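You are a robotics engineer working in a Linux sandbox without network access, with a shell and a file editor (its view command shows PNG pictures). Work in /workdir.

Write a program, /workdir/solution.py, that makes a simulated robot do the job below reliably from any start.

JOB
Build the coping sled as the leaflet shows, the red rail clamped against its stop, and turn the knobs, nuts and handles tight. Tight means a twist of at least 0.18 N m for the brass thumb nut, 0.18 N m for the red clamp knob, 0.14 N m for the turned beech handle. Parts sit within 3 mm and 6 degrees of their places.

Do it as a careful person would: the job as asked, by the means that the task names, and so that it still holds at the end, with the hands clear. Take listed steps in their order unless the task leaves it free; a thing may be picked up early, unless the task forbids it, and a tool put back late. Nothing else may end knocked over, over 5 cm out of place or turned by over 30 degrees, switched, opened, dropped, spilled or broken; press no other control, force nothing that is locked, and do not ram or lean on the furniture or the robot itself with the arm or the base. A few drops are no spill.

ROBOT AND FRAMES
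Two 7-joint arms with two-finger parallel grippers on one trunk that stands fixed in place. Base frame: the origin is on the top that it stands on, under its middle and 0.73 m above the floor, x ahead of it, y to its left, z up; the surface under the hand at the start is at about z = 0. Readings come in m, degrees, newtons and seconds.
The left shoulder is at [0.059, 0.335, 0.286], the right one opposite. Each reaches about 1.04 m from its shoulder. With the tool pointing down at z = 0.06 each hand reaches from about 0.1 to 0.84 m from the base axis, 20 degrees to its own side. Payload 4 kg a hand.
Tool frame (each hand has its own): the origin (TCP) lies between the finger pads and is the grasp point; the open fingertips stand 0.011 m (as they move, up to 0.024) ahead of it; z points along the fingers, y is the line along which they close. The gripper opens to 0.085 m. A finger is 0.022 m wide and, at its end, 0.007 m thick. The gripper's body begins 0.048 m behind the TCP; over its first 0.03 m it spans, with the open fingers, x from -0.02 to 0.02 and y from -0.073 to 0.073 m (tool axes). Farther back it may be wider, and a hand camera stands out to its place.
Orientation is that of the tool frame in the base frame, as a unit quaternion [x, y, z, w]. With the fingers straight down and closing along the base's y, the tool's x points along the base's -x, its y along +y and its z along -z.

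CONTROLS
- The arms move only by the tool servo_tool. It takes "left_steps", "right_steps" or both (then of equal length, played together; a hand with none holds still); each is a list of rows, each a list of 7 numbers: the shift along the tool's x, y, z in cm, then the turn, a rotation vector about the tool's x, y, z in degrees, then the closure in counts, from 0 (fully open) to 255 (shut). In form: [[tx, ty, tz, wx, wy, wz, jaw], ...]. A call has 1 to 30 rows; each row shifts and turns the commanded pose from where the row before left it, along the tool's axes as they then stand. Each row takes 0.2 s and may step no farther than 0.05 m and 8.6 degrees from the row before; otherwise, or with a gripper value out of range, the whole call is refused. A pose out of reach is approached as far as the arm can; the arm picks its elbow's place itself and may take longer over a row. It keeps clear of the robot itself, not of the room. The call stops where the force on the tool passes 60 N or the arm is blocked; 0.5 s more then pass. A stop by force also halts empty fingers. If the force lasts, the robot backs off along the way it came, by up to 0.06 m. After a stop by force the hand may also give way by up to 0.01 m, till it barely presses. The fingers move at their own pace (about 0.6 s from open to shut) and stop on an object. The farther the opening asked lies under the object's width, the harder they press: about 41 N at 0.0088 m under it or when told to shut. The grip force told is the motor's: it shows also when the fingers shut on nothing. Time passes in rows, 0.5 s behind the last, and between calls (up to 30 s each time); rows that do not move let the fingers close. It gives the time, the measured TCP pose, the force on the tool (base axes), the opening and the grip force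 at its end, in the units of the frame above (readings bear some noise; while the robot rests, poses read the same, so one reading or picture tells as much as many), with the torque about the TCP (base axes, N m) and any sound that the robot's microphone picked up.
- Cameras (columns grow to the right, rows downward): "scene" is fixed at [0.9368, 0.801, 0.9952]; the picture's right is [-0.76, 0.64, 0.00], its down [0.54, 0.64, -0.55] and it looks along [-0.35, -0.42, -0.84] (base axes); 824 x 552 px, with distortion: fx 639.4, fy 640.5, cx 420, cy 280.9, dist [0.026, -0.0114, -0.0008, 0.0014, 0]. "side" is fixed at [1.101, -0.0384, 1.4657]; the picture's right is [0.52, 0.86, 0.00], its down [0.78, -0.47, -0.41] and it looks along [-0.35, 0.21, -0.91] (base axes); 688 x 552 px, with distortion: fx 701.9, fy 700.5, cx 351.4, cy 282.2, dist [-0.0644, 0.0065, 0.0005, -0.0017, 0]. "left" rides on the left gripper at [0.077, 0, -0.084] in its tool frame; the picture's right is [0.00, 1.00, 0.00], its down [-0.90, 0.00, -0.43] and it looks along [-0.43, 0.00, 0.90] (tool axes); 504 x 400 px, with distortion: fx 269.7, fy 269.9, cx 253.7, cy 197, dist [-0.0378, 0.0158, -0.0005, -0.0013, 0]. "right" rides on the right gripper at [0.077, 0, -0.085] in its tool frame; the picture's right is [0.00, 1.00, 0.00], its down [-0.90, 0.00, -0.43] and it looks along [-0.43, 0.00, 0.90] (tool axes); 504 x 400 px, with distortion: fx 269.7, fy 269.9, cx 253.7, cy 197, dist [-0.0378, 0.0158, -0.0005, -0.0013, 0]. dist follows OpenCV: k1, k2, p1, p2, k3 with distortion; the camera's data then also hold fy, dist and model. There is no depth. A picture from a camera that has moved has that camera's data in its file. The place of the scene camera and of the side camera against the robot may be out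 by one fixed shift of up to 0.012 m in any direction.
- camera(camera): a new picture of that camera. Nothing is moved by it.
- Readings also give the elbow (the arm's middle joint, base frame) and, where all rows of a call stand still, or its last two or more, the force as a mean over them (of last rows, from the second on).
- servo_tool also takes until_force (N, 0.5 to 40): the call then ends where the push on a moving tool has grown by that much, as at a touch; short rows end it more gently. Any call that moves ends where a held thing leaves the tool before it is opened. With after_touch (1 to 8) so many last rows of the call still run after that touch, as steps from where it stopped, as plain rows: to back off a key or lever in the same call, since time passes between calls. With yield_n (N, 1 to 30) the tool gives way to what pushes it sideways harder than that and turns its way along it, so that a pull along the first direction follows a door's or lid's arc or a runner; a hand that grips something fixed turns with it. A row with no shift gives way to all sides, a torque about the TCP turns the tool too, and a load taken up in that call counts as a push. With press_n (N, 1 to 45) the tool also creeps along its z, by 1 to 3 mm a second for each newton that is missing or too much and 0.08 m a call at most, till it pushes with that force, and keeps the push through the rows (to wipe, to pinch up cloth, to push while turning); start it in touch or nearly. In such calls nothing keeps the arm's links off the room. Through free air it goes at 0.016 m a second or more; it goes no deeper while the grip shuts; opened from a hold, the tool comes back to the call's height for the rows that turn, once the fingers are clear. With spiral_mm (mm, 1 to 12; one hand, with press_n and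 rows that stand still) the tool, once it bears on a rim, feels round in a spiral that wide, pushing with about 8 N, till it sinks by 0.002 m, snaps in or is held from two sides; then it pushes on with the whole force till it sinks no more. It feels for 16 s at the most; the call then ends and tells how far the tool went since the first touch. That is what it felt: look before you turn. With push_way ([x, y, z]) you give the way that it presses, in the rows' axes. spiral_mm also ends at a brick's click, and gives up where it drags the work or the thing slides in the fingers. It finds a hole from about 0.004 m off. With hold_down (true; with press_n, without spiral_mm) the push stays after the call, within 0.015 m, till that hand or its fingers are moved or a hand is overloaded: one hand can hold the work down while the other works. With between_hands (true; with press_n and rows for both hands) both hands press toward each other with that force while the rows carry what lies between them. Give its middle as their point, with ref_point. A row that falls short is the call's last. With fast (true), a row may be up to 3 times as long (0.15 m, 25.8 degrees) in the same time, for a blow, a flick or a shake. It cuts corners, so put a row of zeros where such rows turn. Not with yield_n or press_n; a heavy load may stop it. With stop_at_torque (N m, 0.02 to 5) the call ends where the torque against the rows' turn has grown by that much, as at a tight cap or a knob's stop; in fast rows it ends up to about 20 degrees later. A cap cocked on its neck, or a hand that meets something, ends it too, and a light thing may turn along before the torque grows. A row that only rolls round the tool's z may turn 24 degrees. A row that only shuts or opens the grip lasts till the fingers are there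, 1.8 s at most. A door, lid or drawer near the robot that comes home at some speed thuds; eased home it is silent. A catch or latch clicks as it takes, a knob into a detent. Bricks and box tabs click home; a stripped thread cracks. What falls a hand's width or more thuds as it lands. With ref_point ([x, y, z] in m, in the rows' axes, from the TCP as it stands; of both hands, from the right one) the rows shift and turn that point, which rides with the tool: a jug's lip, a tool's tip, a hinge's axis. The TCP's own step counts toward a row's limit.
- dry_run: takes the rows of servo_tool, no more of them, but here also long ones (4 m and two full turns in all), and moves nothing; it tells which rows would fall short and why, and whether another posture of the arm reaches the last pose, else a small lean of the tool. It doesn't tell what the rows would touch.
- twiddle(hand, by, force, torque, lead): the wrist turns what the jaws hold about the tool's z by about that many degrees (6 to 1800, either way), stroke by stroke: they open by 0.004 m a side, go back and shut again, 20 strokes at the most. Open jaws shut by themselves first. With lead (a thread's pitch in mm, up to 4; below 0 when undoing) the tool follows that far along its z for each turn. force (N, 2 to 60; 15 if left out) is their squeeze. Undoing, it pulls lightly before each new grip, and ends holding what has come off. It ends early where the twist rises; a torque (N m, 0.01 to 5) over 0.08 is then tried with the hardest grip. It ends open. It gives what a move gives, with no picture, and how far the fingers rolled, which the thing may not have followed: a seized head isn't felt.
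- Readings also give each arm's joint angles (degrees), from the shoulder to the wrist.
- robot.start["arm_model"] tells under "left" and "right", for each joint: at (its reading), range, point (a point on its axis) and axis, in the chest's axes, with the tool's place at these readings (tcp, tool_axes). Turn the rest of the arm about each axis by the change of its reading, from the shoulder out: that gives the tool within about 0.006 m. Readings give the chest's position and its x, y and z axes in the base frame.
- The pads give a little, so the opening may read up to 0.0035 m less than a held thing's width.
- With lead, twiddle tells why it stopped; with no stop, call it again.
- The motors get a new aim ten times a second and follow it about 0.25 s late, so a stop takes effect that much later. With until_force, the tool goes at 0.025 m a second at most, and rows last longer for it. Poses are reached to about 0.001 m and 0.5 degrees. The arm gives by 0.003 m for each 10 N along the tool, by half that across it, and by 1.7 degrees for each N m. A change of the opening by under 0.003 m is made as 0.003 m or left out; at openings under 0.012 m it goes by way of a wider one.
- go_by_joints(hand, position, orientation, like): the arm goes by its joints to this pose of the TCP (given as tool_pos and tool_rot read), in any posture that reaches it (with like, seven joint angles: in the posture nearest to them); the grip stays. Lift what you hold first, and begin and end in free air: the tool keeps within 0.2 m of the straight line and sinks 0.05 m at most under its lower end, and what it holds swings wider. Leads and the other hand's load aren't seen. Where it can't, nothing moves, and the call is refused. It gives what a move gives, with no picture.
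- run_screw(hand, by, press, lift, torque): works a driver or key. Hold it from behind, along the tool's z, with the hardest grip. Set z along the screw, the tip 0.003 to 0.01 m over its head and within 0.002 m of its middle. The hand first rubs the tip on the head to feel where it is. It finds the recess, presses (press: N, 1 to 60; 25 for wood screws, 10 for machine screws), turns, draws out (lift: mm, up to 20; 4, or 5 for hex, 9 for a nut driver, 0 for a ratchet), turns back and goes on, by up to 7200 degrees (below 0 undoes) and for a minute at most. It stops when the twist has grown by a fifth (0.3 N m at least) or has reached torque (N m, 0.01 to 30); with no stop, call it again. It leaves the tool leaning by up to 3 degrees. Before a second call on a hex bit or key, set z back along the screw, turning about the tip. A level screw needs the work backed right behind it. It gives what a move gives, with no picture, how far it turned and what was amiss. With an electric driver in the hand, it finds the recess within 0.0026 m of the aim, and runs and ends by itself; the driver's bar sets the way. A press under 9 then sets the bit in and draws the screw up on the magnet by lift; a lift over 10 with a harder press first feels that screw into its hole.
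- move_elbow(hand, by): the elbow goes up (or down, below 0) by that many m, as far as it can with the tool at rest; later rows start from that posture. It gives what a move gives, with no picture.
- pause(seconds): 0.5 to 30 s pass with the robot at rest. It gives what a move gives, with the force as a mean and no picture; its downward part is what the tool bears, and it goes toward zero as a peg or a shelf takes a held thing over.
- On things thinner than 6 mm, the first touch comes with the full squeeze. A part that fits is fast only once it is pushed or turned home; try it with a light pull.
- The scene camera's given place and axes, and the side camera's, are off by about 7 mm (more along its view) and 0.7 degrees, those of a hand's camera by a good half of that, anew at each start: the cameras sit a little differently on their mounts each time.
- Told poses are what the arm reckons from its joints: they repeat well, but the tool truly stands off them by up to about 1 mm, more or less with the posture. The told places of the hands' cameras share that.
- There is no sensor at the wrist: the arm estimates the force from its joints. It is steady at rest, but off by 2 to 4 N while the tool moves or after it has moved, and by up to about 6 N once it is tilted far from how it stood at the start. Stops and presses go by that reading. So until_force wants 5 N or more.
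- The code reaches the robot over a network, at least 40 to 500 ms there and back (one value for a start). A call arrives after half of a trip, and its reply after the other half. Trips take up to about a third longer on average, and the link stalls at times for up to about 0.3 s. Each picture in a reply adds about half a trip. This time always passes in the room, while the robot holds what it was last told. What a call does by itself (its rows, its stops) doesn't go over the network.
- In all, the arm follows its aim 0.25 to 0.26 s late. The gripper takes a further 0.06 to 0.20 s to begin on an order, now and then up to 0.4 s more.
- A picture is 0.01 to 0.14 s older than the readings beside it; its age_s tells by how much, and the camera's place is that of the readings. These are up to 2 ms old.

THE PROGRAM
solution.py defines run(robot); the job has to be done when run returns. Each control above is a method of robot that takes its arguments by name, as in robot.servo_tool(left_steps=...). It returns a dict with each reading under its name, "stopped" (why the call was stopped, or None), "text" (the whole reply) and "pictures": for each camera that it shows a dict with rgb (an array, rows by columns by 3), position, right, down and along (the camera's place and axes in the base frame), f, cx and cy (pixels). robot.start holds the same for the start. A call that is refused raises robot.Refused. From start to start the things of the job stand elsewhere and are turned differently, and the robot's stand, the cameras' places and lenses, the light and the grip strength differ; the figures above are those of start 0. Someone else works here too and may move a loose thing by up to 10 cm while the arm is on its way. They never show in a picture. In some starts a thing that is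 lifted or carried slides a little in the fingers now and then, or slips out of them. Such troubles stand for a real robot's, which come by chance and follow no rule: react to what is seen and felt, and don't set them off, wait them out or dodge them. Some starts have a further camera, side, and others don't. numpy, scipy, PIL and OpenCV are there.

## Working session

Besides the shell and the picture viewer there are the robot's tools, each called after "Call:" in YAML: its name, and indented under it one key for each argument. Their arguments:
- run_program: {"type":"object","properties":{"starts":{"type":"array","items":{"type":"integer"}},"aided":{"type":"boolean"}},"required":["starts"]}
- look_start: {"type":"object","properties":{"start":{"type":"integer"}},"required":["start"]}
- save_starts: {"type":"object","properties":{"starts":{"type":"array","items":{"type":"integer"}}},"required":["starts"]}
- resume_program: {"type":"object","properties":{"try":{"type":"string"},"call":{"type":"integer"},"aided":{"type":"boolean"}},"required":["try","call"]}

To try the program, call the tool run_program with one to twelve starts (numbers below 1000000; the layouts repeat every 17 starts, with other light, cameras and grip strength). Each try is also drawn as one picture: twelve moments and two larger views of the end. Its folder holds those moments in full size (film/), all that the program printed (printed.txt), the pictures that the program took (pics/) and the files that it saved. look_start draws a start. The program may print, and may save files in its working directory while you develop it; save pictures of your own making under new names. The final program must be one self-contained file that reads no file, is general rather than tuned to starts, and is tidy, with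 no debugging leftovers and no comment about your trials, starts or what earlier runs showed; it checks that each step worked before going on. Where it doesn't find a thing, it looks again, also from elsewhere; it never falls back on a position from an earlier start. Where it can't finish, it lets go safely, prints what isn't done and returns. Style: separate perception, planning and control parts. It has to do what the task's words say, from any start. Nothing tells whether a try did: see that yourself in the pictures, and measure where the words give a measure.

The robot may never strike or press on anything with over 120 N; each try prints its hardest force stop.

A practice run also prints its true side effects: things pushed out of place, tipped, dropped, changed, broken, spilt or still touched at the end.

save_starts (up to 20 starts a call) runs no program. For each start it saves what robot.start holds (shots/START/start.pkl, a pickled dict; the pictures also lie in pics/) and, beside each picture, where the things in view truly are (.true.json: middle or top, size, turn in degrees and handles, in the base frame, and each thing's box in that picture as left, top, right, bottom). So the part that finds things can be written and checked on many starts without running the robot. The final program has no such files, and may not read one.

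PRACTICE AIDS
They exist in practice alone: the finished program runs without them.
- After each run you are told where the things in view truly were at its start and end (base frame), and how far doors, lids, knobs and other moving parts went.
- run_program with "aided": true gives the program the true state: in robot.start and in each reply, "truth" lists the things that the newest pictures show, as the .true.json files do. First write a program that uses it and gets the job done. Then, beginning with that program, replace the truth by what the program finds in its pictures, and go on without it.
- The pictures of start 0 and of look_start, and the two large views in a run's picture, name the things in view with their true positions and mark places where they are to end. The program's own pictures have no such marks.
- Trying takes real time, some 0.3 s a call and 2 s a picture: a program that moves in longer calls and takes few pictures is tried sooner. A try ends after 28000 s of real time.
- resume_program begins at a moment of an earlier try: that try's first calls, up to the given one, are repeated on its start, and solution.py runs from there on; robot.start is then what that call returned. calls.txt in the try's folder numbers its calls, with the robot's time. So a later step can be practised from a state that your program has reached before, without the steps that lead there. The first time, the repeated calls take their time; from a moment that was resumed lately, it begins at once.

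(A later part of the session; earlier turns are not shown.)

```bash
cd /workdir && cat src/50_job.py
```

```text
# ======================================================================================================================
# The job
# ======================================================================================================================

SURVEY = {  # x, y and the camera's side, for upright looks from 0.21 m up that cover the bench ahead of the leaflet
    "right": [(0.47, -0.03, 90), (0.62, -0.03, 90), (0.60, -0.10, 0), (0.46, -0.12, 0), (0.47, -0.2, -90),
              (0.62, -0.2, -90)],
    "left": [(0.47, 0.62, 90), (0.64, 0.62, 90), (0.66, 0.52, 0), (0.48, 0.52, 0), (0.47, 0.44, -90),
             (0.64, 0.44, -90), (0.55, 0.15, -90), (0.60, 0.19, 0), (0.55, 0.25, 90)],
}
PARKED = {"left": pointing_down((0.5, 0.64, 0.24), 30), "right": pointing_down((0.5, -0.45, 0.24), -15)}
HOVER = 0.004  # over the top of a stud
FEELERS = [(0, 0, 0), (0, 0, 0), (1, 0, 0), (-1, 0, 0), (0, 1, 1), (0, -1, -1), (2, 0, -1), (-2, 0, 1)]  # mm, mm, 0.3 deg
STROKE = 240  # degrees: whole lobes of a knob, and little enough for the swinging elbow to stay over the leaflet


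class Job:
    def __init__(self, robot):
        self.scene = Scene()
        self.arms = {hand: Arm(robot, hand) for hand in SHOULDERS}
        self.tightened = set()  # places

    def hover(self, arm, target):
        """Takes a hand over a tool pose, with the other hand out of the way."""
        for other in self.arms.values():
            if other is not arm and not other.parked:
                self.fly(other, PARKED[other.hand])
                other.parked = True
        arm.parked = False
        self.fly(arm, target)

    def fly(self, arm, target):
        path = flight(arm.hand, arm.pose, target, arm.roll, self.scene.relief(), arm.load)
        if path.t[0, 2] - arm.pose.t[2] > 0.005:
            arm.glide(path[0])
        arm.follow(path[1:])
        arm.lift_elbow()
        miss = path[-1].step_from(arm.pose)
        dbg(f'   fly {arm.hand} rows {len(path.t)} z {path.t[:,2].max():.3f} miss {np.linalg.norm(miss[3:])*1000:.1f} {np.degrees(np.linalg.norm(miss[:3])):.1f} j {arm.reading("joint angles").round()[3:]}', level=2)  #DEBUG
        if np.linalg.norm(miss[3:]) > 0.012 or np.linalg.norm(miss[:3]) > 0.05:
            dbg(f'   FLY MISS {np.linalg.norm(miss[3:])*1000:.1f} {np.degrees(np.linalg.norm(miss[:3])):.1f} j {arm.reading("joint angles").round()}', arm.reply["text"][-300:])  #DEBUG
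            arm.follow(route(arm.hand, arm.pose, path[-1], arm.roll))

    def views_from(self, arm, poses):
        views = []
        for pose in poses:
            self.hover(arm, pose)
            views.append(arm.look())
        return views

    def survey(self, attempt):
        """Views of the whole bench, from other spots at each attempt."""
        views, shift = [], turn(UP, 100 * attempt)[:2, 0] * 0.02 * bool(attempt)
        for hand, looks in SURVEY.items():
            self.arms[hand].opening = FULL_OPENING
            views += self.views_from(self.arms[hand], [pointing_down((x + shift[0], y + shift[1], 0.21), yaw)
                                                       for x, y, yaw in looks])
        return views

    def look_round(self, spot):
        """Looks at a spot from several sides and brings the scene up to date there."""
        holding = [arm for arm in self.arms.values() if arm.load]
        arm = max(holding or self.arms.values(), key=lambda arm: len(looks_at(spot, arm.hand)) - 0.5 * arm.parked)
        if not arm.load:
            arm.opening = FULL_OPENING
        views = self.views_from(arm, looks_at(spot, arm.hand))
        area = [np.clip(spot[k] + np.array([-0.2, 0.2]), *BENCH_AREA[k]) for k in (0, 1)]
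        self.scene.review(views, area, arm.load)
        dbg_views('round', views, self.scene.things)  #DEBUG
        dbg('   looked round', spot.round(3), 'missing', self.scene.missing(arm.load))  #DEBUG

    def look_everywhere(self, attempt):
        views = self.survey(attempt)
        self.scene.review(views, BENCH_AREA)
        dbg_views('survey', views, self.scene.things)  #DEBUG
        dbg('   surveyed, missing', self.scene.missing())  #DEBUG

    def watch(self, arm, part=None, prior=resting):
        """One look from where the hand is, at the base, at a part and at what the hand holds."""
        view = arm.look()
        before = [self.scene.base.pose, part and part.pose, arm.load and arm.load.pose]  #DEBUG
        if arm.load:
            view.held = arm.load = fit_in_hand(arm.load, view)
        as_thought = self.scene.watch(view, part, prior)
        arm.stand_by(view)
        dbg_watch(self.scene, arm, view, part, before)  #DEBUG
        return as_thought

    def take(self, move):
        """Takes hold of a part; tells whether it lay as the move was planned for."""
        arm, part = self.arms[move.hand], move.part
        planned, start = part.pose, part.pose.inverse() @ move.start
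        arm.opening = min(move.width + 2 * move.take_gap, FULL_OPENING)
        self.hover(arm, move.start @ move.grip)
        if not self.watch(arm, part):
            raise Mishap(f"the {part.name} or the base isn't where it was", planned.t)
        self.scene.settle([part])
        if not same_pose(part.kind, part.pose, planned, 0.002, 4):
            return False
        target = part.pose @ start @ move.grip
        arm.glide(raised(target, arm.pose.t[2]))
        if arm.feel(target, 8) > 0.003:
            raise Mishap(f"something is in the way of the {part.name}", part.pose.t)
        arm.settle(target)
        if not arm.shut_on(move.width):
            dbg('   width', arm.width, move.width)  #DEBUG
            arm.open(move.width + 2 * move.take_gap)
            raise Mishap(f"the {part.name} isn't gripped", part.pose.t)
        held = arm.pose.inverse() @ part.pose @ start
        dbg(f'   gripped w {arm.width*1000:.1f}/{move.width*1000:.1f} F {arm.reading("grasp_force")} off {((held.t-move.grip.inverse().t)*1000).round(1)}', level=2)  #DEBUG
        arm.load = part.at(Pose(move.grip.R.T, held.t * (1, 0, 1) + move.grip.inverse().t * NORTH))
        self.scene.things.remove(part)
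        return True

    def let_go(self, move):
        """Opens the hand and lifts it away; gives the part, where it was left."""
        arm = self.arms[move.hand]
        part = arm.load.at(arm.pose @ arm.load.pose)
        arm.open(move.width + 2 * move.leave_gap)
        self.scene.things.append(part)
        self.fly(arm, arm.pose)
        return part

    def rest(self, move):
        """Sets the held part down on free ground."""
        arm = self.arms[move.hand]
        self.hover(arm, move.end @ move.grip)
        self.watch(arm)
        target = move.end.shifted((move.drop or -0.001) * UP) @ arm.load.pose.inverse()
        arm.glide(raised(target, arm.pose.t[2]))
        arm.feel(target.shifted(0.006 * UP), 6)
        arm.feel(target, 5, gently=True)
        part = self.let_go(move)
        part.pose, part.rests = move.end, part.rests + 1
        if not self.watch(arm, part) or part.pose.tilt > 10:
            self.look_round(move.end.t)
        self.scene.settle([part])

    def put_back(self, move):
        self.rest(replace(move, end=move.start, leave_gap=move.take_gap, drop=0))

    def seat(self, move, short=0.0):
        """The tool's pose for the held part to sit in its place, or so many millimetres short of its stop."""
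        place, load = move.goal.place, self.arms[move.hand].load
        on_base = Pose(turn(UP, heading(move.goal.base.R.T @ move.end.R[:, 0])), place.pose.t + short * MM * NORTH)
        return self.scene.base.pose @ on_base @ load.pose.inverse()

    def insert(self, move):
        """Lowers the held part into its place, or onto its thread, feeling about if it is stopped on the way.
        Tells whether it is in, or so far in that it finds its own way once it is let go of."""
        arm, place = self.arms[move.hand], move.goal.place
        top = place.travel * MM
        depth = top - 0.0025 if place.pitch else move.drop or -0.001
        self.hover(arm, self.seat(move, place.slide))
        if not self.watch(arm):
            self.look_round(self.scene.base.pose.t)
            self.hover(arm, self.seat(move, place.slide))
            if not self.watch(arm):
                return False
        height = top + HOVER
        arm.glide(raised(self.seat(move, place.slide), arm.pose.t[2]))
        arm.feel(self.seat(move, place.slide).shifted(height * UP), 8)
        for attempt, (along_pads, across, yaw) in enumerate(FEELERS):
            self.watch(arm)
            seat = self.seat(move, place.slide)
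            shift = turn(UP, heading(arm.pose.R[:, 1])) @ (across, along_pads, 0) * MM
            aim = seat.nudged(np.r_[0, 0, 0.006 * yaw, shift])
            arm.settle(aim.shifted(height * UP))
            dbg(f'   aim miss {((arm.pose.t-aim.t)[:2]*1000).round(2)} {np.degrees(aim.step_from(arm.pose)[:3]).round(2)}', level=2)  #DEBUG
            entered = max(height - HOVER - 0.004, depth)
            if arm.feel(aim.shifted(entered * UP), 6, gently=True) < 0.002 and entered > depth:
                arm.feel(aim.shifted(depth * UP), 7)
            above = arm.pose.t[2] - seat.t[2]
            dbg(f'   in: above {above*1000:.1f} (depth {depth*1000:.1f} travel {place.travel}) side {((arm.pose.t-seat.t)[:2]*1000).round(1)} F {arm.reading("contact_force")}')  #DEBUG
            if above < max(depth, 0) + 0.002 or above < top - 0.012 and attempt >= 3:
                return True
            height = min(above, top) + HOVER
            arm.glide(aim.shifted(height * UP))
        return False

    def screw(self, move):
        """Screws the held part down stroke by stroke, and tightens it once it resists."""
        arm, place = self.arms[move.hand], move.goal.place
        arm.lift_elbow(0.05)
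        start, idle, rolled, resists = arm.pose, [arm.twist], 0, False
        low = self.seat(move).t[2]; total = 0  #DEBUG
        dbg(f'   screw from j7 {arm.roll} above {(start.t[2]-low)*1000:.1f}', level=2)  #DEBUG
        for _ in range(int(place.travel / place.pitch * 360 / STROKE) + 8):
            if not resists:
                stopped = arm.stroke(STROKE / 2 - rolled, place.pitch * MM)
                resists = stopped or arm.twist - np.median(idle) > 2 * DOUBT
            elif arm.tighten(np.median(idle)):
                dbg(f'   tight after {total:.0f} deg, above {(arm.pose.t[2]-low)*1000:.1f}')  #DEBUG
                self.tightened.add(place)
                arm.play([along(-LEAN / 2)])
                return
            else:
                stopped = resists = False
            total -= rolled  #DEBUG
            rolled = heading(start.R.T @ arm.pose.R[:, 0])
            total += rolled  #DEBUG
            dbg(f'   stroke t={arm.reply["clock"]} total {total:.0f} above {(arm.pose.t[2]-low)*1000:.1f} side {((arm.pose.t-start.t)[:2]*1000).round(1)} F {arm.reading("contact_force")} Tz {arm.twist} j7 {arm.roll} w {arm.width} elbow z {arm.reading("elbow")[2]:.2f} stop {stopped}', level=2)  #DEBUG
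            back = 60 * round((rolled + STROKE / 2) / 60)
            arm.regrip(0.0015 if stopped else LEAN, back, move.width)  # a stop has taken most of the lean away
            rolled -= back
            idle.append(arm.twist)

    def leave_in_place(self, move):
        """Lets go of the held part at its place and looks at how it sits there."""
        arm, place, scene = self.arms[move.hand], move.goal.place, self.scene
        part = self.let_go(move)
        left = scene.on_base(part)
        above = left.t[2] - place.pose.t[2]
        caught = above > (0.006 if place.pitch else move.drop + 0.002)
        part.on_base = place.upright(left, place.pose.t[2])
        seen = self.watch(arm, part, placed)
        dbg(f'   left {part.name} seen {seen} {part.score:.2f} caught {caught} misses {np.round(place.misses(scene.on_base(part)),1)}')  #DEBUG
        if caught or not seen or not scene.part_at(place) or scene.out_of_place(scene.unsecured, [arm.view], 1):
            self.look_round(part.pose.t)

    def advance(self, place):
        """Makes one move toward filling a place; tells whether there was any to make."""
        scene, part = self.scene, self.scene.part_at(place)
        if part and place.seats(scene.on_base(part)) and (place in self.tightened or not place.pitch):
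            part.place, part.on_base = place, scene.on_base(part)
            return True
        self.tightened.discard(place)
        move = plan_hold(part, place, scene) if part else plan(place, scene)
        if not move:
            return False
        dbg_move(self, move)  #DEBUG
        arm = self.arms[move.hand]
        if not self.take(move):
            return True
        if not move.goal.place:
            self.rest(move)
        elif part or self.insert(move):
            if place.pitch:
                self.screw(move)
                dbg_after_screw(self, move)  #DEBUG
            if place.slide:
                arm.glide(self.seat(move, -1.2).shifted(0.0005 * UP))
            self.leave_in_place(move)
        else:
            self.put_back(move)
        return True

    def build(self):
        """Finds the kit, then fills the places in the leaflet's order as far as that works."""
        if not any(self.scene.learn(self.survey(attempt)) for attempt in range(3)):
            return
        dbg('learnt; missing', self.scene.missing())  #DEBUG
        moves, surveys = collections.Counter(), collections.Counter()
        while self.scene.open_places:
            place = self.scene.open_places[0]
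            if not moves[place] and not dbg_step(self, place): break  #DEBUG
            moves[place] += 1
            if moves[place] > 20 or surveys[place] > 3:
                break
            try:
                if not self.advance(place):
                    dbg('   NO PLAN')  #DEBUG
                    surveys[place] += 1
                    self.look_everywhere(surveys[place])
            except Mishap as mishap:
                print(f"Looking again: {mishap}.")
                dbg(f"   MISHAP {mishap}")  #DEBUG
                self.lift_hands()
                self.look_round(mishap.spot)
        self.inspect()

    def inspect(self):
        """Looks the sled over from several sides and tells of parts that have left their places."""
        arm, built = self.arms["left"], [thing for thing in self.scene.things if thing.place]
        arm.opening = FULL_OPENING
        views = self.views_from(arm, looks_at(self.scene.base.pose.t, arm.hand))
        self.scene.follow_boards(views)
        dbg_final(self.scene, views, built)  #DEBUG
        for part in self.scene.out_of_place(built, views):
            print(f"Not sure: a {part.name} doesn't show in its place.")

    def lift_hands(self):
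        for arm in self.arms.values():
            if arm.pose.t[2] < 0.11:
                self.fly(arm, arm.pose)

    def finish(self):
        """Sets down whatever is still held, takes the hands clear and tells what isn't done."""
        for arm in self.arms.values():
            if arm.load:
                arm.load = None
                arm.feel(arm.pose.shifted(-arm.pose.t[2] * UP), 6)
                arm.open(arm.width + 0.008)
        self.lift_hands()
        for arm in self.arms.values():
            self.fly(arm, PARKED[arm.hand])
        undone = ", ".join(place.name for place in self.scene.open_places)
        print(f"Not built in: {undone}." if undone else "The sled is built.")


def run(robot):
    job = Job(robot)
    try:
        job.build()
    except robot.Refused as refusal:
        print(f"The robot refused a move: {refusal}")
    job.finish()
```

```bash
cd /workdir && cat src/00_head.py src/10_geometry.py src/12_hand.py
```

```text
"""Builds the coping sled of the leaflet with two arms and their hand cameras.

The file has five parts: geometry (shapes of the kit and of the hand), perception (where things are),
planning (how to take and set them), control (how the arms move and feel) and the job itself.
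Lengths are in metres unless a name or a comment says otherwise; shapes are drawn in millimetres.
"""
import collections
import contextlib
import functools
import itertools
from dataclasses import dataclass, field, replace

import cv2
import numpy as np
from scipy import ndimage
from scipy.spatial import ConvexHull
from scipy.spatial.transform import Rotation


# ======================================================================================================================
# Geometry
# ======================================================================================================================

MM = 0.001
EAST, NORTH, UP = np.eye(3)


def unit(v):
    v = np.asarray(v, float)
    return v / (np.linalg.norm(v, axis=-1, keepdims=True) + 1e-12)


def turn(axis, degrees):
    """Rotation matrix about an axis."""
    return Rotation.from_rotvec(unit(axis) * np.radians(degrees)).as_matrix()


def angle_between(a, b):
    return np.degrees(np.arctan2(np.linalg.norm(np.cross(a, b), axis=-1), np.sum(a * b, axis=-1)))


def swing(a, b):
    """The shortest rotation that takes direction a to direction b."""
    axis = np.cross(a, b)
    if np.linalg.norm(axis) < 1e-9:
        axis = np.cross(a, EAST if abs(a[0]) < 0.9 else NORTH)
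    return turn(axis, angle_between(a, b))


def wrap(degrees):
    return (degrees + 180) % 360 - 180


def heading(v):
    return np.degrees(np.arctan2(v[1], v[0]))


def signed_angle(a, b, axis):
    return np.degrees(np.arctan2((np.cross(a, b) * axis).sum(-1), (a * b).sum(-1)))


def rotate(R, v):
    return (R @ np.asarray(v, float)[..., None])[..., 0]


class Pose:
    """A rigid transform, rotation R and then shift t, or an array of them."""

    def __init__(self, R=np.eye(3), t=(0, 0, 0)):
        self.R, self.t = np.asarray(R, float), np.asarray(t, float)

    def __matmul__(self, other):
        return Pose(self.R @ other.R, rotate(self.R, other.t) + self.t)

    def __getitem__(self, index):
        return Pose(self.R[index], self.t[index])

    def __call__(self, points):
        return np.asarray(points) @ self.R.T + self.t

    def local(self, points):
        return (np.asarray(points) - self.t) @ self.R

    def inverse(self):
        back = self.R.swapaxes(-1, -2)
        return Pose(back, -rotate(back, self.t))

    def shifted(self, by):
        return Pose(self.R, self.t + by)

    def turned(self, axis, degrees):
        """Turned about one of its own axes."""
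        return Pose(self.R @ turn(axis, degrees), self.t)

    def nudged(self, step):
        """Turned about its own origin by step[:3] (radians) and shifted by step[3:], both in the outer frame."""
        return Pose(Rotation.from_rotvec(step[..., :3]).as_matrix() @ self.R, self.t + step[..., 3:])

    def step_from(self, other):
        """The nudge that takes the other pose to this one."""
        return np.r_[Rotation.from_matrix(self.R @ other.R.T).as_rotvec(), self.t - other.t]

    @property
    def axis(self):
        return self.R[..., 2]

    @property
    def tilt(self):
        return angle_between(self.axis, UP)


def stacked(poses):
    """One array of poses from several poses or arrays of them."""
    return Pose(np.concatenate([pose.R.reshape(-1, 3, 3) for pose in poses]),
                np.concatenate([pose.t.reshape(-1, 3) for pose in poses]))


def pointing_down(position, yaw):
    """A tool pose with the fingers straight down and the camera on the side that the yaw points to."""
    return Pose(turn(UP, yaw) @ turn(EAST, 180), position)


class Solid:
    """A convex piece of a shape."""

    def __init__(self, corners):
        hull = ConvexHull(corners)
        self.corners, self.triangles = corners[hull.vertices], corners[hull.simplices]
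        self.planes = np.unique(hull.equations.round(6), axis=0)
        self.centre = (self.corners.min(0) + self.corners.max(0)) / 2
        self.radius = np.linalg.norm(self.corners - self.centre, axis=1).max()

    def distance(self, points):
        """How far the points lie outside (below 0: inside); never more than the true distance."""
        return (points @ self.planes[:, :3].T + self.planes[:, 3]).max(-1)

    def surface(self, spacing):
        """Points spread over the solid's surface, its corners and edges before all others."""
        edges, faces = [self.corners], []
        for triangle in self.triangles:
            count = int(np.linalg.norm(triangle - np.roll(triangle, 1, 0), axis=1).max() / spacing * 2) + 1
            a, b = np.triu_indices(count + 1)
            shares = np.c_[a, b - a, count - b] / count
            edges.append(shares[shares.min(1) == 0] @ triangle)
            faces.append(shares @ triangle)
        points = np.vstack(edges + faces)
        first = np.unique((points / spacing).round(), axis=0, return_index=True)[1]
        return points[np.union1d(first, np.arange(len(self.corners)))]

    def hides(self, points, eye, shrink):
        """Which points the solid, made smaller by shrink, hides from the eye."""
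        start = points @ self.planes[:, :3].T + self.planes[:, 3] + shrink
        rate = (eye - points) @ self.planes[:, :3].T
        cross = -start / np.where(np.abs(rate) < 1e-9, 1e-9, rate)
        enter = np.where(rate < 0, cross, 0).max(1)
        leave = np.where(rate >= 0, cross, 1).min(1)
        return enter < leave


class Shape:
    """A rigid body as convex solids, with the creases and round flanks that make its outline in a picture."""

    def __init__(self, spacing=3.0, coloured=1):
        self.spacing = spacing  # of the outline's points
        self.coloured = coloured  # how many of the solids, from the first, have its colour
        self.solids = []
        self.creases = np.zeros((0, 15))  # point, tangent, both faces' normals, both faces' widths, 1 at a hole
        self.flanks = np.zeros((0, 6))  # x, y, z of a section's middle, its radius, the normal's radial and axial part

    def add_creases(self, points, tangents, normals_a, normals_b, width_a, width_b, hole=0):
        columns = [np.broadcast_to(c, (len(points), 3)) for c in
                   (points * MM, tangents, normals_a, normals_b, (width_a * MM, width_b * MM, hole))]
        self.creases = np.vstack([self.creases, np.hstack(columns)])

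    def add_solid(self, corners):
        self.solids.append(Solid(np.array(corners, float) * MM))
        return self

    def add_block(self, xs, ys, zs):
        return self.add_solid(list(itertools.product(xs, ys, zs)))

    def box(self, size, at=(0, 0, 0), axes=np.eye(3)):
        size, at = np.array(size, float), np.array(at, float)
        for along, a, b in ((0, 1, 2), (1, 2, 0), (2, 0, 1)):
            count = int(np.clip(size[along] / self.spacing, 2, 24))
            line = np.outer((np.arange(count) + 1) / (count + 1) - 0.5, axes[along] * size[along])
            for side_a, side_b in itertools.product((-1, 1), repeat=2):
                edge = at + (side_a * size[a] * axes[a] + side_b * size[b] * axes[b]) / 2 + line
                self.add_creases(edge, axes[along], side_a * axes[a], side_b * axes[b], size[b], size[a])
        return self.add_solid(at + np.array(list(itertools.product((-0.5, 0.5), repeat=3))) * size @ axes)

    def ring(self, radius):
        angles = np.linspace(0, 2 * np.pi, int(np.clip(2 * np.pi * radius / self.spacing, 8, 24)), endpoint=False)
        outward = np.c_[np.cos(angles), np.sin(angles), 0 * angles]
        return outward, np.cross(UP, outward)

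    def lathe(self, profile, at=(0, 0), rims=(-1, 1)):
        """A convex round body from its (z, radius) profile, with sharp rims at its foot (-1) and its top (1)."""
        profile, middle = np.array(profile, float), np.r_[at, 0.0]
        for (z0, r0), (z1, r1) in zip(profile, profile[1:]):
            count = int(np.clip(np.hypot(z1 - z0, r1 - r0) / self.spacing, 1, 8))
            share = (np.arange(count) + 0.5) / count
            rows = np.c_[np.tile(at, (count, 1)), z0 + share * (z1 - z0), r0 + share * (r1 - r0)] * MM
            self.flanks = np.vstack([self.flanks, np.c_[rows, np.tile(unit([z1 - z0, r0 - r1]), (count, 1))]])
        for side in rims:
            (z, radius), (z_in, radius_in) = profile[:2] if side < 0 else profile[:-3:-1]
            outward, tangent = self.ring(radius)
            wall = unit(outward * abs(z - z_in) + UP * side * (radius_in - radius))
            self.add_creases(middle + outward * radius + UP * z, tangent, UP * side, wall, 2 * radius, abs(z - z_in))
        angles = np.linspace(0, 2 * np.pi, 12, endpoint=False)
        return self.add_solid([middle + (r * np.cos(a), r * np.sin(a), z) for z, r in profile for a in angles])

    def cylinder(self, radius, z0, z1, at=(0, 0), rims=(-1, 1)):
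        return self.lathe([(z0, radius), (z1, radius)], at, rims)

    def hole(self, radius, z, side, at=(0, 0)):
        outward, tangent = self.ring(radius)
        self.add_creases(np.r_[at, z] + outward * radius, tangent, UP * side, UP * side, 2 * radius, 2 * radius, 1)
        return self

    def bore(self, radius, height, at=(0, 0)):
        return self.hole(radius, height / 2, 1, at).hole(radius, -height / 2, -1, at)

    def star(self, mean, ripple, z0, z1):
        """A six-lobed grip with a lobe along x."""
        angles = np.linspace(0, 2 * np.pi, 48, endpoint=False)
        outline = (mean + ripple * np.cos(6 * angles))[:, None] * np.c_[np.cos(angles), np.sin(angles), 0 * angles]
        tangent = unit(np.roll(outline, -1, 0) - np.roll(outline, 1, 0))
        for side, z in ((-1, z0), (1, z1)):
            self.add_creases(outline + UP * z, tangent, UP * side, np.cross(tangent, UP), 2 * mean, z1 - z0)
        tip = ripple * 1.2
        for lobe in range(6):
            spin = turn(UP, 60 * lobe)
            at = spin[:2, 0] * (mean + ripple - tip)
            sections = np.c_[np.tile(at, (3, 1)), np.linspace(z0, z1, 5)[1:-1], np.full(3, tip)] * MM
            self.flanks = np.vstack([self.flanks, np.c_[sections, np.tile((1, 0), (3, 1))]])
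            if lobe < 3:
                half = np.array([outline[k] for k in (-4, -1, 0, 1, 4)]) @ spin.T
                self.add_solid([side * corner + UP * z for corner in half for side in (-1, 1) for z in (z0, z1)])
        return self

    def corners(self):
        return np.vstack([solid.corners for solid in self.solids])

    def radius(self):
        return np.linalg.norm(self.corners, axis=1).max()

    def core(self):
        """Points spread through the solids that have the shape's colour."""
        solids = self.solids[:self.coloured]
        corners = np.vstack([solid.corners for solid in solids])
        points = np.random.default_rng(0).uniform(corners.min(0), corners.max(0), (4000, 3))
        return points[np.min([solid.distance(points) for solid in solids], axis=0) < -0.001][:50]

    def skin(self):
        """Points spread over the surface."""
        return np.vstack([solid.surface(0.008) for solid in self.solids])

    def distance(self, points):
        return np.min([solid.distance(points) for solid in self.solids], axis=0)

    def sample(self, count, rng):
        """A shape with only so many of this one's outline points, for quick trials."""
        share = min(count / (len(self.creases) + 2 * len(self.flanks)), 1)
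        thinned = Shape()
        thinned.creases, thinned.flanks = (rng.permutation(rows)[:round(len(rows) * share)].astype(np.float32)
                                           for rows in (self.creases, self.flanks))
        return thinned

    def outline(self, eyes):
        """For each eye (in the shape's frame): points, tangents and weights of the edges that face it."""
        eyes = eyes[:, None, :]
        points, tangents, normal_a, normal_b = (self.creases[:, k:k + 3] for k in (0, 3, 6, 9))
        sight = eyes - points
        span = np.linalg.norm(sight, axis=-1)
        facing_a, facing_b = ((sight * normal).sum(-1) / span for normal in (normal_a, normal_b))
        weight = (np.maximum(facing_a, facing_b) > 0.02) * 1.0
        for facing, width in ((facing_a, self.creases[:, 12]), (facing_b, self.creases[:, 13])):
            weight *= np.where((facing > 0) & (facing * width < 0.009 * span), 0.3, 1)  # a face seen as a mere sliver
        all_points, all_tangents = [np.broadcast_to(points, sight.shape)], [np.broadcast_to(tangents, sight.shape)]
        weights = [weight]
        middle, (radius, radial, axial) = self.flanks[:, :3], self.flanks[:, 3:].T
        offset = eyes - middle
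        cosine = (radius - axial * offset[..., 2] / radial) / (np.hypot(offset[..., 0], offset[..., 1]) + 1e-9)
        for side in (-1, 1):
            angle = np.arctan2(offset[..., 1], offset[..., 0]) + side * np.arccos(cosine.clip(-1, 1))
            outward = np.stack([np.cos(angle), np.sin(angle), 0 * angle], -1)
            all_points.append(middle + outward * radius[:, None])
            all_tangents.append(UP * radial[:, None] - outward * axial[:, None])
            weights.append((np.abs(cosine) < 0.9) * (np.abs(unit(offset)[..., 2]) < 0.97) * 1.0)
        return np.hstack(all_points), np.hstack(all_tangents), np.hstack(weights)


@dataclass(eq=False)
class Thing:
    """A shape at a place in the room."""
    name: str
    shape: Shape
    pose: Pose
    score: float = 0.0  # how well it fitted the pictures
    on_base: Pose = None  # its pose in the frame of the sled's base, while it moves along with that
    place: "Place" = None  # once it is built in
    rests: int = 0  # how often it has been set down to be taken anew

    def at(self, pose):
        return replace(self, pose=pose)

    @property
    def kind(self):
        return KINDS[self.name]

    def distance(self, points):
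        return self.shape.distance(self.pose.local(points))

    @property
    def corners(self):
        return self.pose(self.shape.corners)


class Relief:
    """The height of the highest thing over each square millimetre of the bench."""
    CORNER, CELLS = np.array([0.1, -0.6]), np.array([750, 1500])

    def __init__(self, things, plates_only=False):
        self.maps = {0: np.zeros(self.CELLS, np.float32)}
        for thing in things:
            for solid in thing.shape.solids[:1 if plates_only else None]:
                self.paint(solid, thing.pose)

    def cells(self, points):
        return np.rint((points[..., :2] - self.CORNER) / MM).astype(np.int32).clip(0, self.CELLS - 1)

    def paint(self, solid, pose):
        cells = self.cells(pose(solid.corners))
        low, high = cells.min(0), cells.max(0) + 1
        xs, ys = (self.CORNER[k] + np.arange(low[k], high[k]) * MM for k in (0, 1))
        top, bottom = np.full((len(xs), len(ys)), 1.0), np.full((len(xs), len(ys)), -1.0)
        for (a, b, c), offset in zip(solid.planes[:, :3] @ pose.R.T, solid.planes[:, 3]):
            level = (np.dot((a, b, c), pose.t) - offset - a * xs[:, None] - b * ys) / np.copysign(max(abs(c), 1e-6), c)
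            if np.signbit(c):
                bottom = np.maximum(bottom, level)
            else:
                top = np.minimum(top, level)
        patch = self.maps[0][low[0]:high[0], low[1]:high[1]]
        patch[:] = np.where(top >= bottom, np.maximum(patch, top), patch)

    def height(self, points, margin=0):
        """The greatest height within so many millimetres of each point."""
        if margin not in self.maps:
            form = cv2.MORPH_ELLIPSE if margin < 10 else cv2.MORPH_RECT
            self.maps[margin] = cv2.dilate(self.maps[0], cv2.getStructuringElement(form, (2 * margin + 1,) * 2))
        cells = self.cells(points)
        return self.maps[margin][cells[..., 0], cells[..., 1]]

    def lift(self, points, margin, gap):
        """How far a set of points (the last axis but one) has to rise to keep the margin aside and the gap below."""
        return (self.height(points, margin) - points[..., 2]).max(-1) + gap

    def ball_height(self, points, radius):
        """How high the middle of a ball of this radius (cm) rests at each point."""
        if ("ball", radius) not in self.maps:
            coarse = self.maps[0].reshape(self.CELLS[0] // 10, 10, -1, 10).max((1, 3))
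            squared = radius ** 2 - (np.mgrid[-radius:radius + 1, -radius:radius + 1] ** 2).sum(0)
            self.maps["ball", radius] = ndimage.grey_dilation(coarse, footprint=squared >= 0,
                                                              structure=0.01 * np.sqrt(squared.clip(0)))
        cells = self.cells(points) // 10
        return self.maps["ball", radius][cells[..., 0], cells[..., 1]]


FULL_OPENING = 0.0851
PAD = np.array([0.0219, 0.0067, 0.0374])  # a finger pad's size along the tool's x, y and z


def fingertip(width):
    """How far the fingertips stand ahead of the TCP at this opening."""
    return 0.0111 + np.sqrt(0.0575 ** 2 - (0.037 - (FULL_OPENING - width) / 2) ** 2) - 0.044


@functools.lru_cache(64)
def finger_shape(width):
    """In the tool's frame: the two pads, their backs, the inner and the outer links, and the palm."""
    inner, tip, pad = width / 2 / MM, fingertip(width) / MM, PAD / MM
    shape = Shape(spacing=2.0)
    for side in (-1, 1):
        shape.box(pad, (0, side * (inner + pad[1] / 2), tip - pad[2] / 2))
    back = [(inner + 7, tip - 1), (inner + 12, tip - 10), (inner + 15, tip - 38), (inner + 7, tip - 38)]
    inner_link = [(inner + 2, tip - 40), (inner + 13, tip - 40), (inner + 16, tip - 50), (20, -82), (6, -80)]
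    outer_link = [(inner + 13, tip - 40), (inner + 30, tip - 47), (inner + 33, tip - 56), (62, -68), (70, -90),
                  (20, -85)]
    for section, half in ((back, 7.5), (inner_link, 19.5), (outer_link, 14)):
        for side in (-1, 1):
            shape.add_solid([(x, side * y, z) for y, z in section for x in (-half, half)])
    return shape.add_block((-31, 31), (-38, 38), (-64, -100))


def wrist_shape():
    """In the tool's frame: the hand behind its fingers, with both cameras' housings."""
    shape = Shape().cylinder(40, -250, -92).add_block((-20, 20), (-20, 20), (-47, -70))
    shape.add_block((-55, -30), (-19, 19), (-78, -124)).add_block((36, 75), (-47, 47), (-134, -172))
    return shape.add_block((60, 97), (-24, 24), (-78, -122)).add_block((36, 62), (-15, 15), (-102, -126))


@functools.lru_cache(64)
def hand_points(width):
    """Points on the fingers' ends, on their links and on the rest of the hand, each with the margin (mm) it adds."""
    solids = finger_shape(width).solids
    groups = ((solids[:4], 0.004, 0), (solids[4:], 0.007, 3), (wrist_shape().solids, 0.012, 6))
    return [(np.vstack([solid.surface(spacing) for solid in group]), margin) for group, spacing, margin in groups]
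```

```bash
cd /workdir && cat src/14_kit.py src/20_camera.py
```

```text
BASE_TOP, MAT_TOP = 12.0, 8.5  # mm
CLAMP_STUDS = [(side * 38.5, -20) for side in (-1, 1)]
DOWELS = [(side * 38.5, -62) for side in (-1, 1)]
VISOR_STUDS = [(side * 115, 66) for side in (-1, 1)]
HANDLE_STUDS = [(side * 115, -48) for side in (-1, 1)]
PEG_HOLES = [(38.5, 22), (38.5, 64)]
MAT_PINS = {16.5: [(120, -95), (60, -95), (120, 25), (60, 25), (115, 92), (35, 92), (-110, 25), (-110, 92)],
            20.5: [(120, -35), (60, -35), (0, -35), (-60, -35)]}  # by the height of their tops


def base_shape():
    shape = Shape().box((289.6, 179.6, BASE_TOP), (0, 0, BASE_TOP / 2)).box((31.8, 9.8, 10), (0, -82, 17))
    for places, radius, top in ((CLAMP_STUDS, 3.5, 56), (DOWELS, 3.5, 21.5), (VISOR_STUDS, 2.8, 74),
                                (HANDLE_STUDS, 3.3, 24)):
        for at in places:
            shape.lathe([(BASE_TOP, radius), (top - 1, radius), (top, radius - 0.6)], at, rims=(1,))
    for at in PEG_HOLES:
        shape.hole(4.0, BASE_TOP, 1, at)
    return shape


def pin_mat_shape():
    shape = Shape().box((309.6, 249.6, MAT_TOP), (0, 0, MAT_TOP / 2))
    for top, places in MAT_PINS.items():
        for at in places:
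            shape.cylinder(2.3, MAT_TOP, top, at, rims=(1,))
    return shape


def block_mat_shape():
    shape = Shape().box((309.6, 249.6, MAT_TOP), (0, 0, MAT_TOP / 2))
    for y in (50, 100):
        shape.box((22, 22, 32), (-110, y, MAT_TOP + 16)).hole(4.1, MAT_TOP + 32, 1, (-110, y))
    for x in (-60, 60):
        shape.add_block((x - 5, x + 5), (-122, -68), (MAT_TOP, 18.5))
    return shape


def leaflet_shape():
    """A card that leans back from its foot, with the frames of its lowest pictures on the face toward x."""
    face, across, up = axes = turn(NORTH, -30).T
    shape = Shape().box((3, 420, 297), up * 153 - face * 1.5, axes)
    frames = [((y, 12), (y, 100)) for y in (-121, -41, 80)] + [((y, 15), (y, 83)) for y in (85, 195)]
    frames += [((-201, 100), (201, 100)), ((85, 15), (195, 15)), ((85, 83), (195, 83))]
    for start, end in np.array(frames) @ (across, up):
        shape.add_creases(np.linspace(start, end, 16), unit(end - start), face, face, 50, 50)
    return shape


def block_shape(size, hole_radius=0.0, hole_y=0.0):
    shape = Shape(spacing=4.0).box(size)
    for side in (-1, 1) if hole_radius else ():
        shape.bore(hole_radius, size[2], (0, side * hole_y))
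    return shape


def ring_shape(radius, height, hole_radius):
    return Shape().cylinder(radius, -height / 2, height / 2).bore(hole_radius, height)


def knob_shape():
    shape = Shape(coloured=4).star(18.2, 2.65, 0.4, 13.1)
    return shape.cylinder(10.9, -13.1, 0.4, rims=(-1,)).hole(4.3, -13.1, -1)


def nut_shape():
    return Shape(coloured=2).cylinder(13.1, -3, 8).cylinder(7.5, -8, -3, rims=(-1,)).bore(2.7, 16)


def peg_shape():
    shape = Shape().cylinder(7.7, 9.2, 21.5).cylinder(3.7, -19.5, 9.2, rims=(-1,))
    return shape.lathe([(-21.5, 2.6), (-19.5, 3.7)], rims=())


def handle_shape():
    shape = Shape(coloured=2).lathe([(-14.4, 10.1), (6.4, 15.8), (26, 16), (31.3, 14.8), (37.6, 7.7)], rims=(1,))
    return shape.lathe([(-37.6, 14.7), (-14.4, 10.1)], rims=(-1,)).hole(4.4, -37.6, -1)


@dataclass
class Kind:
    """A sort of thing. Blocks are long along y, round things stand along z."""
    shape: Shape
    colour: str
    form: str  # "round", "block", or "board" for what stands level on the bench and isn't picked up
    count: int = 1
    either_way_up: bool = False
    clear_score: float = 0.62  # a find that scores this much needs no second opinion
    lying: float = 90  # the tilt at which it comes to rest when it falls over
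    lobes: int = 24  # how many turns about z leave it the same

    def __post_init__(self):
        if self.form == "block":
            self.either_way_up, self.lobes = True, 2

    @property
    def height(self):
        return np.ptp(self.shape.corners[:, 2])


KINDS = {
    "base": Kind(base_shape(), "blue", "board"),
    "pin mat": Kind(pin_mat_shape(), "mat", "board"),
    "block mat": Kind(block_mat_shape(), "mat", "board"),
    "leaflet": Kind(leaflet_shape(), "paper", "board"),
    "visor": Kind(block_shape((47.7, 280, 7.7), 3.4, 115), "amber", "block"),
    "rail": Kind(block_shape((36.1, 166, 21.4)), "orange", "block"),
    "fence": Kind(block_shape((39.9, 76, 11.6), 4.0, 21), "walnut", "block", 2),
    "backer": Kind(block_shape((36.1, 76, 21.6), 4.0, 21), "pine", "block"),
    "bar": Kind(block_shape((26, 115.2, 11.5), 4.1, 38.5), "metal", "block"),
    "knob": Kind(knob_shape(), "red", "round", 2, clear_score=0.52, lying=58, lobes=6),
    "handle": Kind(handle_shape(), "beech", "round", 2, clear_score=0.55, lying=88),
    "nut": Kind(nut_shape(), "brass", "round", 2, lying=44),
    "peg": Kind(peg_shape(), "yellow", "round", 2, clear_score=0.55, lying=82),
    "collar": Kind(ring_shape(10, 9.8, 4.5), "black", "round", 2, True),
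    "washer": Kind(ring_shape(10, 4.8, 3.8), "white", "round", 2, True),
    "pillar": Kind(ring_shape(9, 40, 3.4), "metal", "round", 2, True, 0.55),
}


@dataclass(eq=False)
class Place:
    """Where a part belongs, in the frame of the sled's base and in millimetres."""
    name: str
    at: tuple  # the part's middle
    height: float
    travel: float  # from where it first meets its studs, holes or neighbours down to its seat
    drop: float = 0  # how far it may be left to slide down by itself
    yaw: float = 0
    pitch: float = 0  # of its thread
    slide: float = 0  # it is lowered so far short of its stop, along the base's y, and then pushed up to it

    @property
    def pose(self):
        return Pose(turn(UP, self.yaw), np.r_[self.at, self.height] * MM)

    def upright(self, on_base, height):
        """A pose near this one that stands upright over the place, at a height."""
        return Pose(swing(on_base.axis, UP) @ on_base.R, np.r_[self.pose.t[:2], height])

    def misses(self, on_base):
        """How far a pose lies aside of the place and above it (mm), and by how many degrees it is turned."""
        kind, offset = KINDS[self.name], self.pose.local(on_base.t) / MM
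        tilt = min(on_base.tilt, 180 - on_base.tilt) if kind.either_way_up else on_base.tilt
        yaw = wrap(2 * (heading(on_base.R[:, 1]) - heading(self.pose.R[:, 1]))) / 2 if kind.form == "block" else 0
        return np.hypot(*offset[:2]), offset[2], np.hypot(tilt, yaw)

    def seats(self, on_base):
        aside, above, turned = self.misses(on_base)
        return np.hypot(aside, above) < 2.4 and turned < (2.5 if KINDS[self.name].form == "block" else 5)

    def threads(self, on_base):
        """Whether a part in this pose sits on the place's threaded stud, at any height."""
        aside, above, turned = self.misses(on_base)
        return self.pitch and aside < 5 and -3 < above < self.travel + 2 and turned < 10


LEAFLET = [
    *(Place("fence", (x, -41), 18.6, travel=43.4, drop=3) for x, _ in CLAMP_STUDS),
    Place("backer", (38.5, 43), 23.6, travel=0),
    Place("rail", (0, 6), 23.6, travel=12, slide=2),
    *(Place("peg", at, 25.9, travel=30.2, drop=13) for at in PEG_HOLES),
    *(Place("collar", at, 29.6, travel=31.4, drop=14) for at in CLAMP_STUDS),
    Place("bar", (0, -20), 40.6, travel=21.4, drop=3, yaw=90),
    *(Place("knob", at, 59.7, travel=9.4, pitch=1.25) for at in CLAMP_STUDS),
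    *(Place("pillar", at, 32.6, travel=61.4, drop=14) for at in VISOR_STUDS),
    Place("visor", (0, 66), 56.6, travel=21.4, drop=3, yaw=90),
    *(Place("washer", at, 63.1, travel=13.4, drop=9) for at in VISOR_STUDS),
    *(Place("nut", at, 73.6, travel=8.4, pitch=1.0) for at in VISOR_STUDS),
    *(Place("handle", at, 50.2, travel=11.4, pitch=1.25) for at in HANDLE_STUDS),
]


# ======================================================================================================================
# Perception
# ======================================================================================================================

# Each colour as the middle and the spread of log(R/G), log(G/B) and log brightness, with the mats' grey as zero.
COLOURS = {
    "bench": ((0.20, 0.21, 0.0), (0.035, 0.03, 0.25)),
    "mat": ((0.0, 0.0, 0.0), (0.03, 0.025, 0.14)),
    "blue": ((-0.15, -0.17, 0.0), (0.06, 0.05, 0.4)),
    "paper": ((0.05, 0.13, 0.3), (0.035, 0.04, 0.35)),
    "amber": ((0.33, 0.54, 0.0), (0.04, 0.06, 0.3)),
    "orange": ((0.72, 0.38, -0.1), (0.1, 0.06, 0.4)),
    "walnut": ((0.38, 0.30, -0.25), (0.04, 0.04, 0.35)),
    "pine": ((0.13, 0.30, 0.45), (0.06, 0.06, 0.3)),
    "red": ((0.9, 0.1, -0.1), (0.22, 0.08, 0.4)),
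    "beech": ((0.28, 0.40, 0.2), (0.05, 0.06, 0.3)),
    "brass": ((0.27, 0.95, -0.2), (0.09, 0.2, 0.6)),
    "yellow": ((0.22, 1.0, 0.3), (0.11, 0.35, 0.4)),
    "white": ((0.02, 0.05, 0.6), (0.04, 0.04, 0.17)),
    "black": ((0.06, 0.05, -0.8), (0.05, 0.05, 0.3)),
    "metal": ((0.04, 0.04, 0.3), (0.05, 0.05, 0.45)),
}
GROUND_COLOURS = ("bench", "mat", "blue")
EDGE_DIRECTIONS = 8


@dataclass
class Mount:
    """Where a hand's camera sits on its tool as told, what the pictures show that to be off by, and its colour cast."""
    told: Pose
    error: Pose = Pose()
    cast: tuple = (0.0, 0.0)


def camera_pose(picture):
    left, _, right = np.linalg.svd(np.array([picture[key] for key in ("right", "down", "along")], float).T)
    return Pose(left @ right, picture["position"])


class View:
    """One picture of a hand's camera."""

    def __init__(self, picture, mount, width, held=None):
        self.smooth = cv2.GaussianBlur(np.asarray(picture["rgb"], np.float32), (0, 0), 0.6)
        self.size = self.smooth.shape[:2]
        self.focal = np.array([picture["f"], picture.get("fy", picture["f"])])
        self.middle = np.array([picture["cx"], picture["cy"]])
        self.distortion = np.array(picture.get("dist", np.zeros(5)), float)
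        self.told, self.mount, self.width, self.held = camera_pose(picture), mount, width, held
        self.slack = Pose()  # how far the arm stood off its told pose for this picture
        self.colour_maps = {}

    @property
    def tool(self):
        return self.told @ self.slack @ self.mount.told.inverse()

    @property
    def fingers(self):
        return Thing("fingers", finger_shape(self.width), self.tool)

    @property
    def load(self):
        """The part in the hand, if there is one, in the base frame."""
        return self.held and self.held.at(self.tool @ self.held.pose)

    @property
    def pose(self):
        return self.told @ self.slack @ self.mount.error

    def pixels(self, local):
        """Pixel positions of points given in the camera's frame."""
        depth = np.maximum(local[..., 2], 1e-3)
        x, y = (local[..., 0] / depth).clip(-2, 2), (local[..., 1] / depth).clip(-2, 2)
        k1, k2, p1, p2, k3 = self.distortion[:5]
        r2 = x * x + y * y
        gain = 1 + r2 * (k1 + r2 * (k2 + r2 * k3))
        bent = np.stack([x * gain + 2 * p1 * x * y + p2 * (r2 + 2 * x * x),
                         y * gain + 2 * p2 * x * y + p1 * (r2 + 2 * y * y)], -1)
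        return bent * self.focal + self.middle

    def project(self, points):
        return self.pixels(self.pose.local(points))

    def inside(self, pixels, margin):
        return ((pixels >= margin) & (pixels <= np.array(self.size[::-1]) - 1 - margin)).all(-1)

    def sample(self, image, pixels):
        pixels = pixels.astype(np.float32)
        return cv2.remap(image, pixels[..., 0], pixels[..., 1], cv2.INTER_LINEAR, borderMode=cv2.BORDER_REPLICATE)

    def nearest_edges(self, pixels, normals, reach):
        """Along each normal: the offset (px) to the clearest edge nearby and how clear it is (0 to 1)."""
        steps = np.arange(-reach - 1.0, reach + 1.1, 0.5)
        line = pixels[:, None] + steps[:, None] * normals[:, None]
        aside = normals[:, None, ::-1] * (1, -1)
        before, here, after = (self.sample(self.smooth, line + k * aside) for k in (-1, 0, 1))
        profile = (before + here + after) / 3
        slope = np.linalg.norm(profile[:, 2:] - profile[:, :-2], axis=-1)
        along = np.linalg.norm(after - before, axis=-1)[:, 2:-2] / 2
        peak, floor = slope[:, 1:-1], 4 + 0.04 * profile[:, 2:-2].mean(-1)
        clearness = peak ** 2 / (peak ** 2 + floor ** 2 + 2 * along ** 2)
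        is_peak = (peak >= slope[:, :-2]) & (peak > slope[:, 2:])
        merit = is_peak * clearness * peak ** 0.3 * np.exp(-(steps[2:-2] / reach) ** 2)
        rows, best = np.arange(len(pixels)), merit.argmax(1)
        low, top, high = (slope[rows, best + k] for k in range(3))
        offset = steps[best + 2] + (0.25 * (low - high) / np.minimum(low - 2 * top + high, -1e-6)).clip(-0.5, 0.5)
        return offset, clearness[rows, best] * is_peak[rows, best]

    def cells(self, pixels):
        """Row and column of each pixel, and whether the picture shows the room there."""
        rows = (pixels[..., 1] + 0.5).clip(0, self.size[0] - 1).astype(np.int32)
        columns = (pixels[..., 0] + 0.5).clip(0, self.size[1] - 1).astype(np.int32)
        return rows, columns, self.inside(pixels, 1) & ~self.blind[rows, columns]

    def silhouette(self, pose, solids, margin):
        """The pixels that solids at a pose cover."""
        mask = np.zeros(self.size, np.uint8)
        placed = self.pose.inverse() @ pose
        for solid in solids:
            points = placed(solid.corners)
            if solid.radius > 0.06 or points[:, 2].min() < 0.01:
                points = np.linspace(points[:, None], points[None], 16).reshape(-1, 3)
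                points = points[(np.abs(points[:, :2]).max(1) < 1.9 * points[:, 2])]
            if len(points) > 2:
                cv2.fillConvexPoly(mask, cv2.convexHull(self.pixels(points).round().astype(np.int32)), 1)
        return cv2.dilate(mask, np.ones((2 * margin + 1,) * 2, np.uint8)) > 0

    def blind(self):
        """The pixels that the hand itself covers."""
        return self.silhouette(self.tool, self.fingers.shape.solids, 3)

    def tints(self):
        """Log(R/G), log(G/B) and the log brightness against the surroundings, at each pixel."""
        logs = np.log(self.smooth + 8)
        light = logs.mean(-1)
        coarse = np.where(self.blind, np.median(light[~self.blind]), light)[::4, ::4]
        around = cv2.resize(cv2.medianBlur((coarse * 45).astype(np.uint8), 25), self.size[::-1]) / np.float32(45)
        return np.dstack([logs[..., 0] - logs[..., 1], logs[..., 1] - logs[..., 2], light - around])

    def density(self, colour):
        middle, spread = np.float32(COLOURS[colour])
        miss = (((self.tints - middle - np.float32([*self.mount.cast, 0])) / spread) ** 2).sum(-1)
        return (1 + miss / 6) ** -4.5 / spread.prod()

    def ground_density(self):
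        return 2 * sum(self.density(colour) for colour in GROUND_COLOURS) + 3

    def colour(self, name):
        """How sure it is (0 to 255) at each pixel that this colour and not the bare ground shows there."""
        if name not in self.colour_maps:
            density = self.density(name)
            share = 2 * density / self.ground_density if name in GROUND_COLOURS else \
                density / (density + self.ground_density)
            self.colour_maps[name] = (255 * share).astype(np.uint8)
        return self.colour_maps[name]

    def edge_distances(self):
        """For each of several directions: how far (in quarter pixels) each pixel lies from an edge that runs so."""
        roots = cv2.GaussianBlur(np.sqrt(self.smooth + 4), (0, 0), 0.7)
        across, down = cv2.Sobel(roots, -1, 1, 0), cv2.Sobel(roots, -1, 0, 1)
        channel = (across ** 2 + down ** 2).argmax(-1)[..., None]
        across, down = (np.take_along_axis(slope, channel, -1)[..., 0] * 200 for slope in (across, down))
        low = max(2.2 * np.median(np.hypot(across, down)), 110)
        edges = cv2.Canny(across.astype(np.int16), down.astype(np.int16), low, 1.8 * low, L2gradient=True) > 0
        direction = (np.arctan2(down, across) / np.pi + 0.5) * EDGE_DIRECTIONS
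        maps = []
        for k in range(EDGE_DIRECTIONS):
            alike = np.abs((direction - k + EDGE_DIRECTIONS / 2) % EDGE_DIRECTIONS - EDGE_DIRECTIONS / 2) < 0.95
            maps.append(cv2.distanceTransform((~(edges & alike)).astype(np.uint8), cv2.DIST_L2, 3))
        return (np.array(maps) * 4).clip(0, 255).astype(np.uint8)


@dataclass
class Edges:
    """The outline points of a thing that one view should show, and where it does show edges."""
    points: np.ndarray  # in the base frame
    gradients: np.ndarray  # pixels across the edge for each metre that a point moves
    offsets: np.ndarray  # pixels from the point to the edge that was seen
    clearness: np.ndarray
    expected: np.ndarray
    index: np.ndarray

    def weights(self, scale):
        return self.expected * self.clearness / (1 + (self.offsets / scale) ** 2) ** 2

    def matches(self, scale):
        return (self.expected * self.clearness * np.exp(-(self.offsets / scale) ** 2)).sum()

    def rows(self, about):
        """How the offsets answer to a turn about a point and to a shift."""
        return np.hstack([np.cross(self.points - about, self.gradients), self.gradients])


def hidden(points, eye, things, shrink=0.0006):
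    """Which points lie behind one of the things."""
    result = np.zeros(len(points), bool)
    if len(points):
        middle = points.mean(0)
        spread = np.linalg.norm(points - middle, axis=1).max()
        for thing in things:
            own_eye, own_middle = thing.pose.local(eye), thing.pose.local(middle)
            ray = own_eye - own_middle
            for solid in thing.shape.solids:
                nearest = own_middle + ray * min(max((solid.centre - own_middle) @ ray / (ray @ ray), 0), 1)
                if np.linalg.norm(solid.centre - nearest) < solid.radius + spread:
                    result |= solid.hides(thing.pose.local(points), own_eye, shrink)
    return result


def find_edges(thing, view, others, reach):
    camera = view.pose
    points, tangents, expected = (a[0] for a in thing.shape.outline(thing.pose.local(camera.t)[None]))
    points, tangents = thing.pose(points), tangents @ thing.pose.R.T
    pixels = view.project(points)
    index = np.flatnonzero((expected > 0) & view.inside(pixels, 3))
    if thing.name != "fingers":
        index = index[view.cells(pixels[index])[2]]
    index = index[~hidden(points[index], camera.t, [thing])]
    in_hand = [view.load] if view.held and view.held.shape is not thing.shape else []
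    index = index[~hidden(points[index], camera.t, [*others, *in_hand], -0.0008)]
    points, tangents, pixels = points[index], tangents[index], pixels[index]
    if not len(index):
        return Edges(points, points, *np.zeros((3, 0)), index)
    jacobian = (view.project(points[:, None] + 1e-4 * np.eye(3)) - pixels[:, None]) / 1e-4
    normals = unit(np.einsum("nk,nkp->np", tangents, jacobian))[:, ::-1] * (1, -1)
    offsets, clearness = view.nearest_edges(pixels, normals, reach)
    return Edges(points, np.einsum("nkp,np->nk", jacobian, normals), offsets, clearness, expected[index], index)
```

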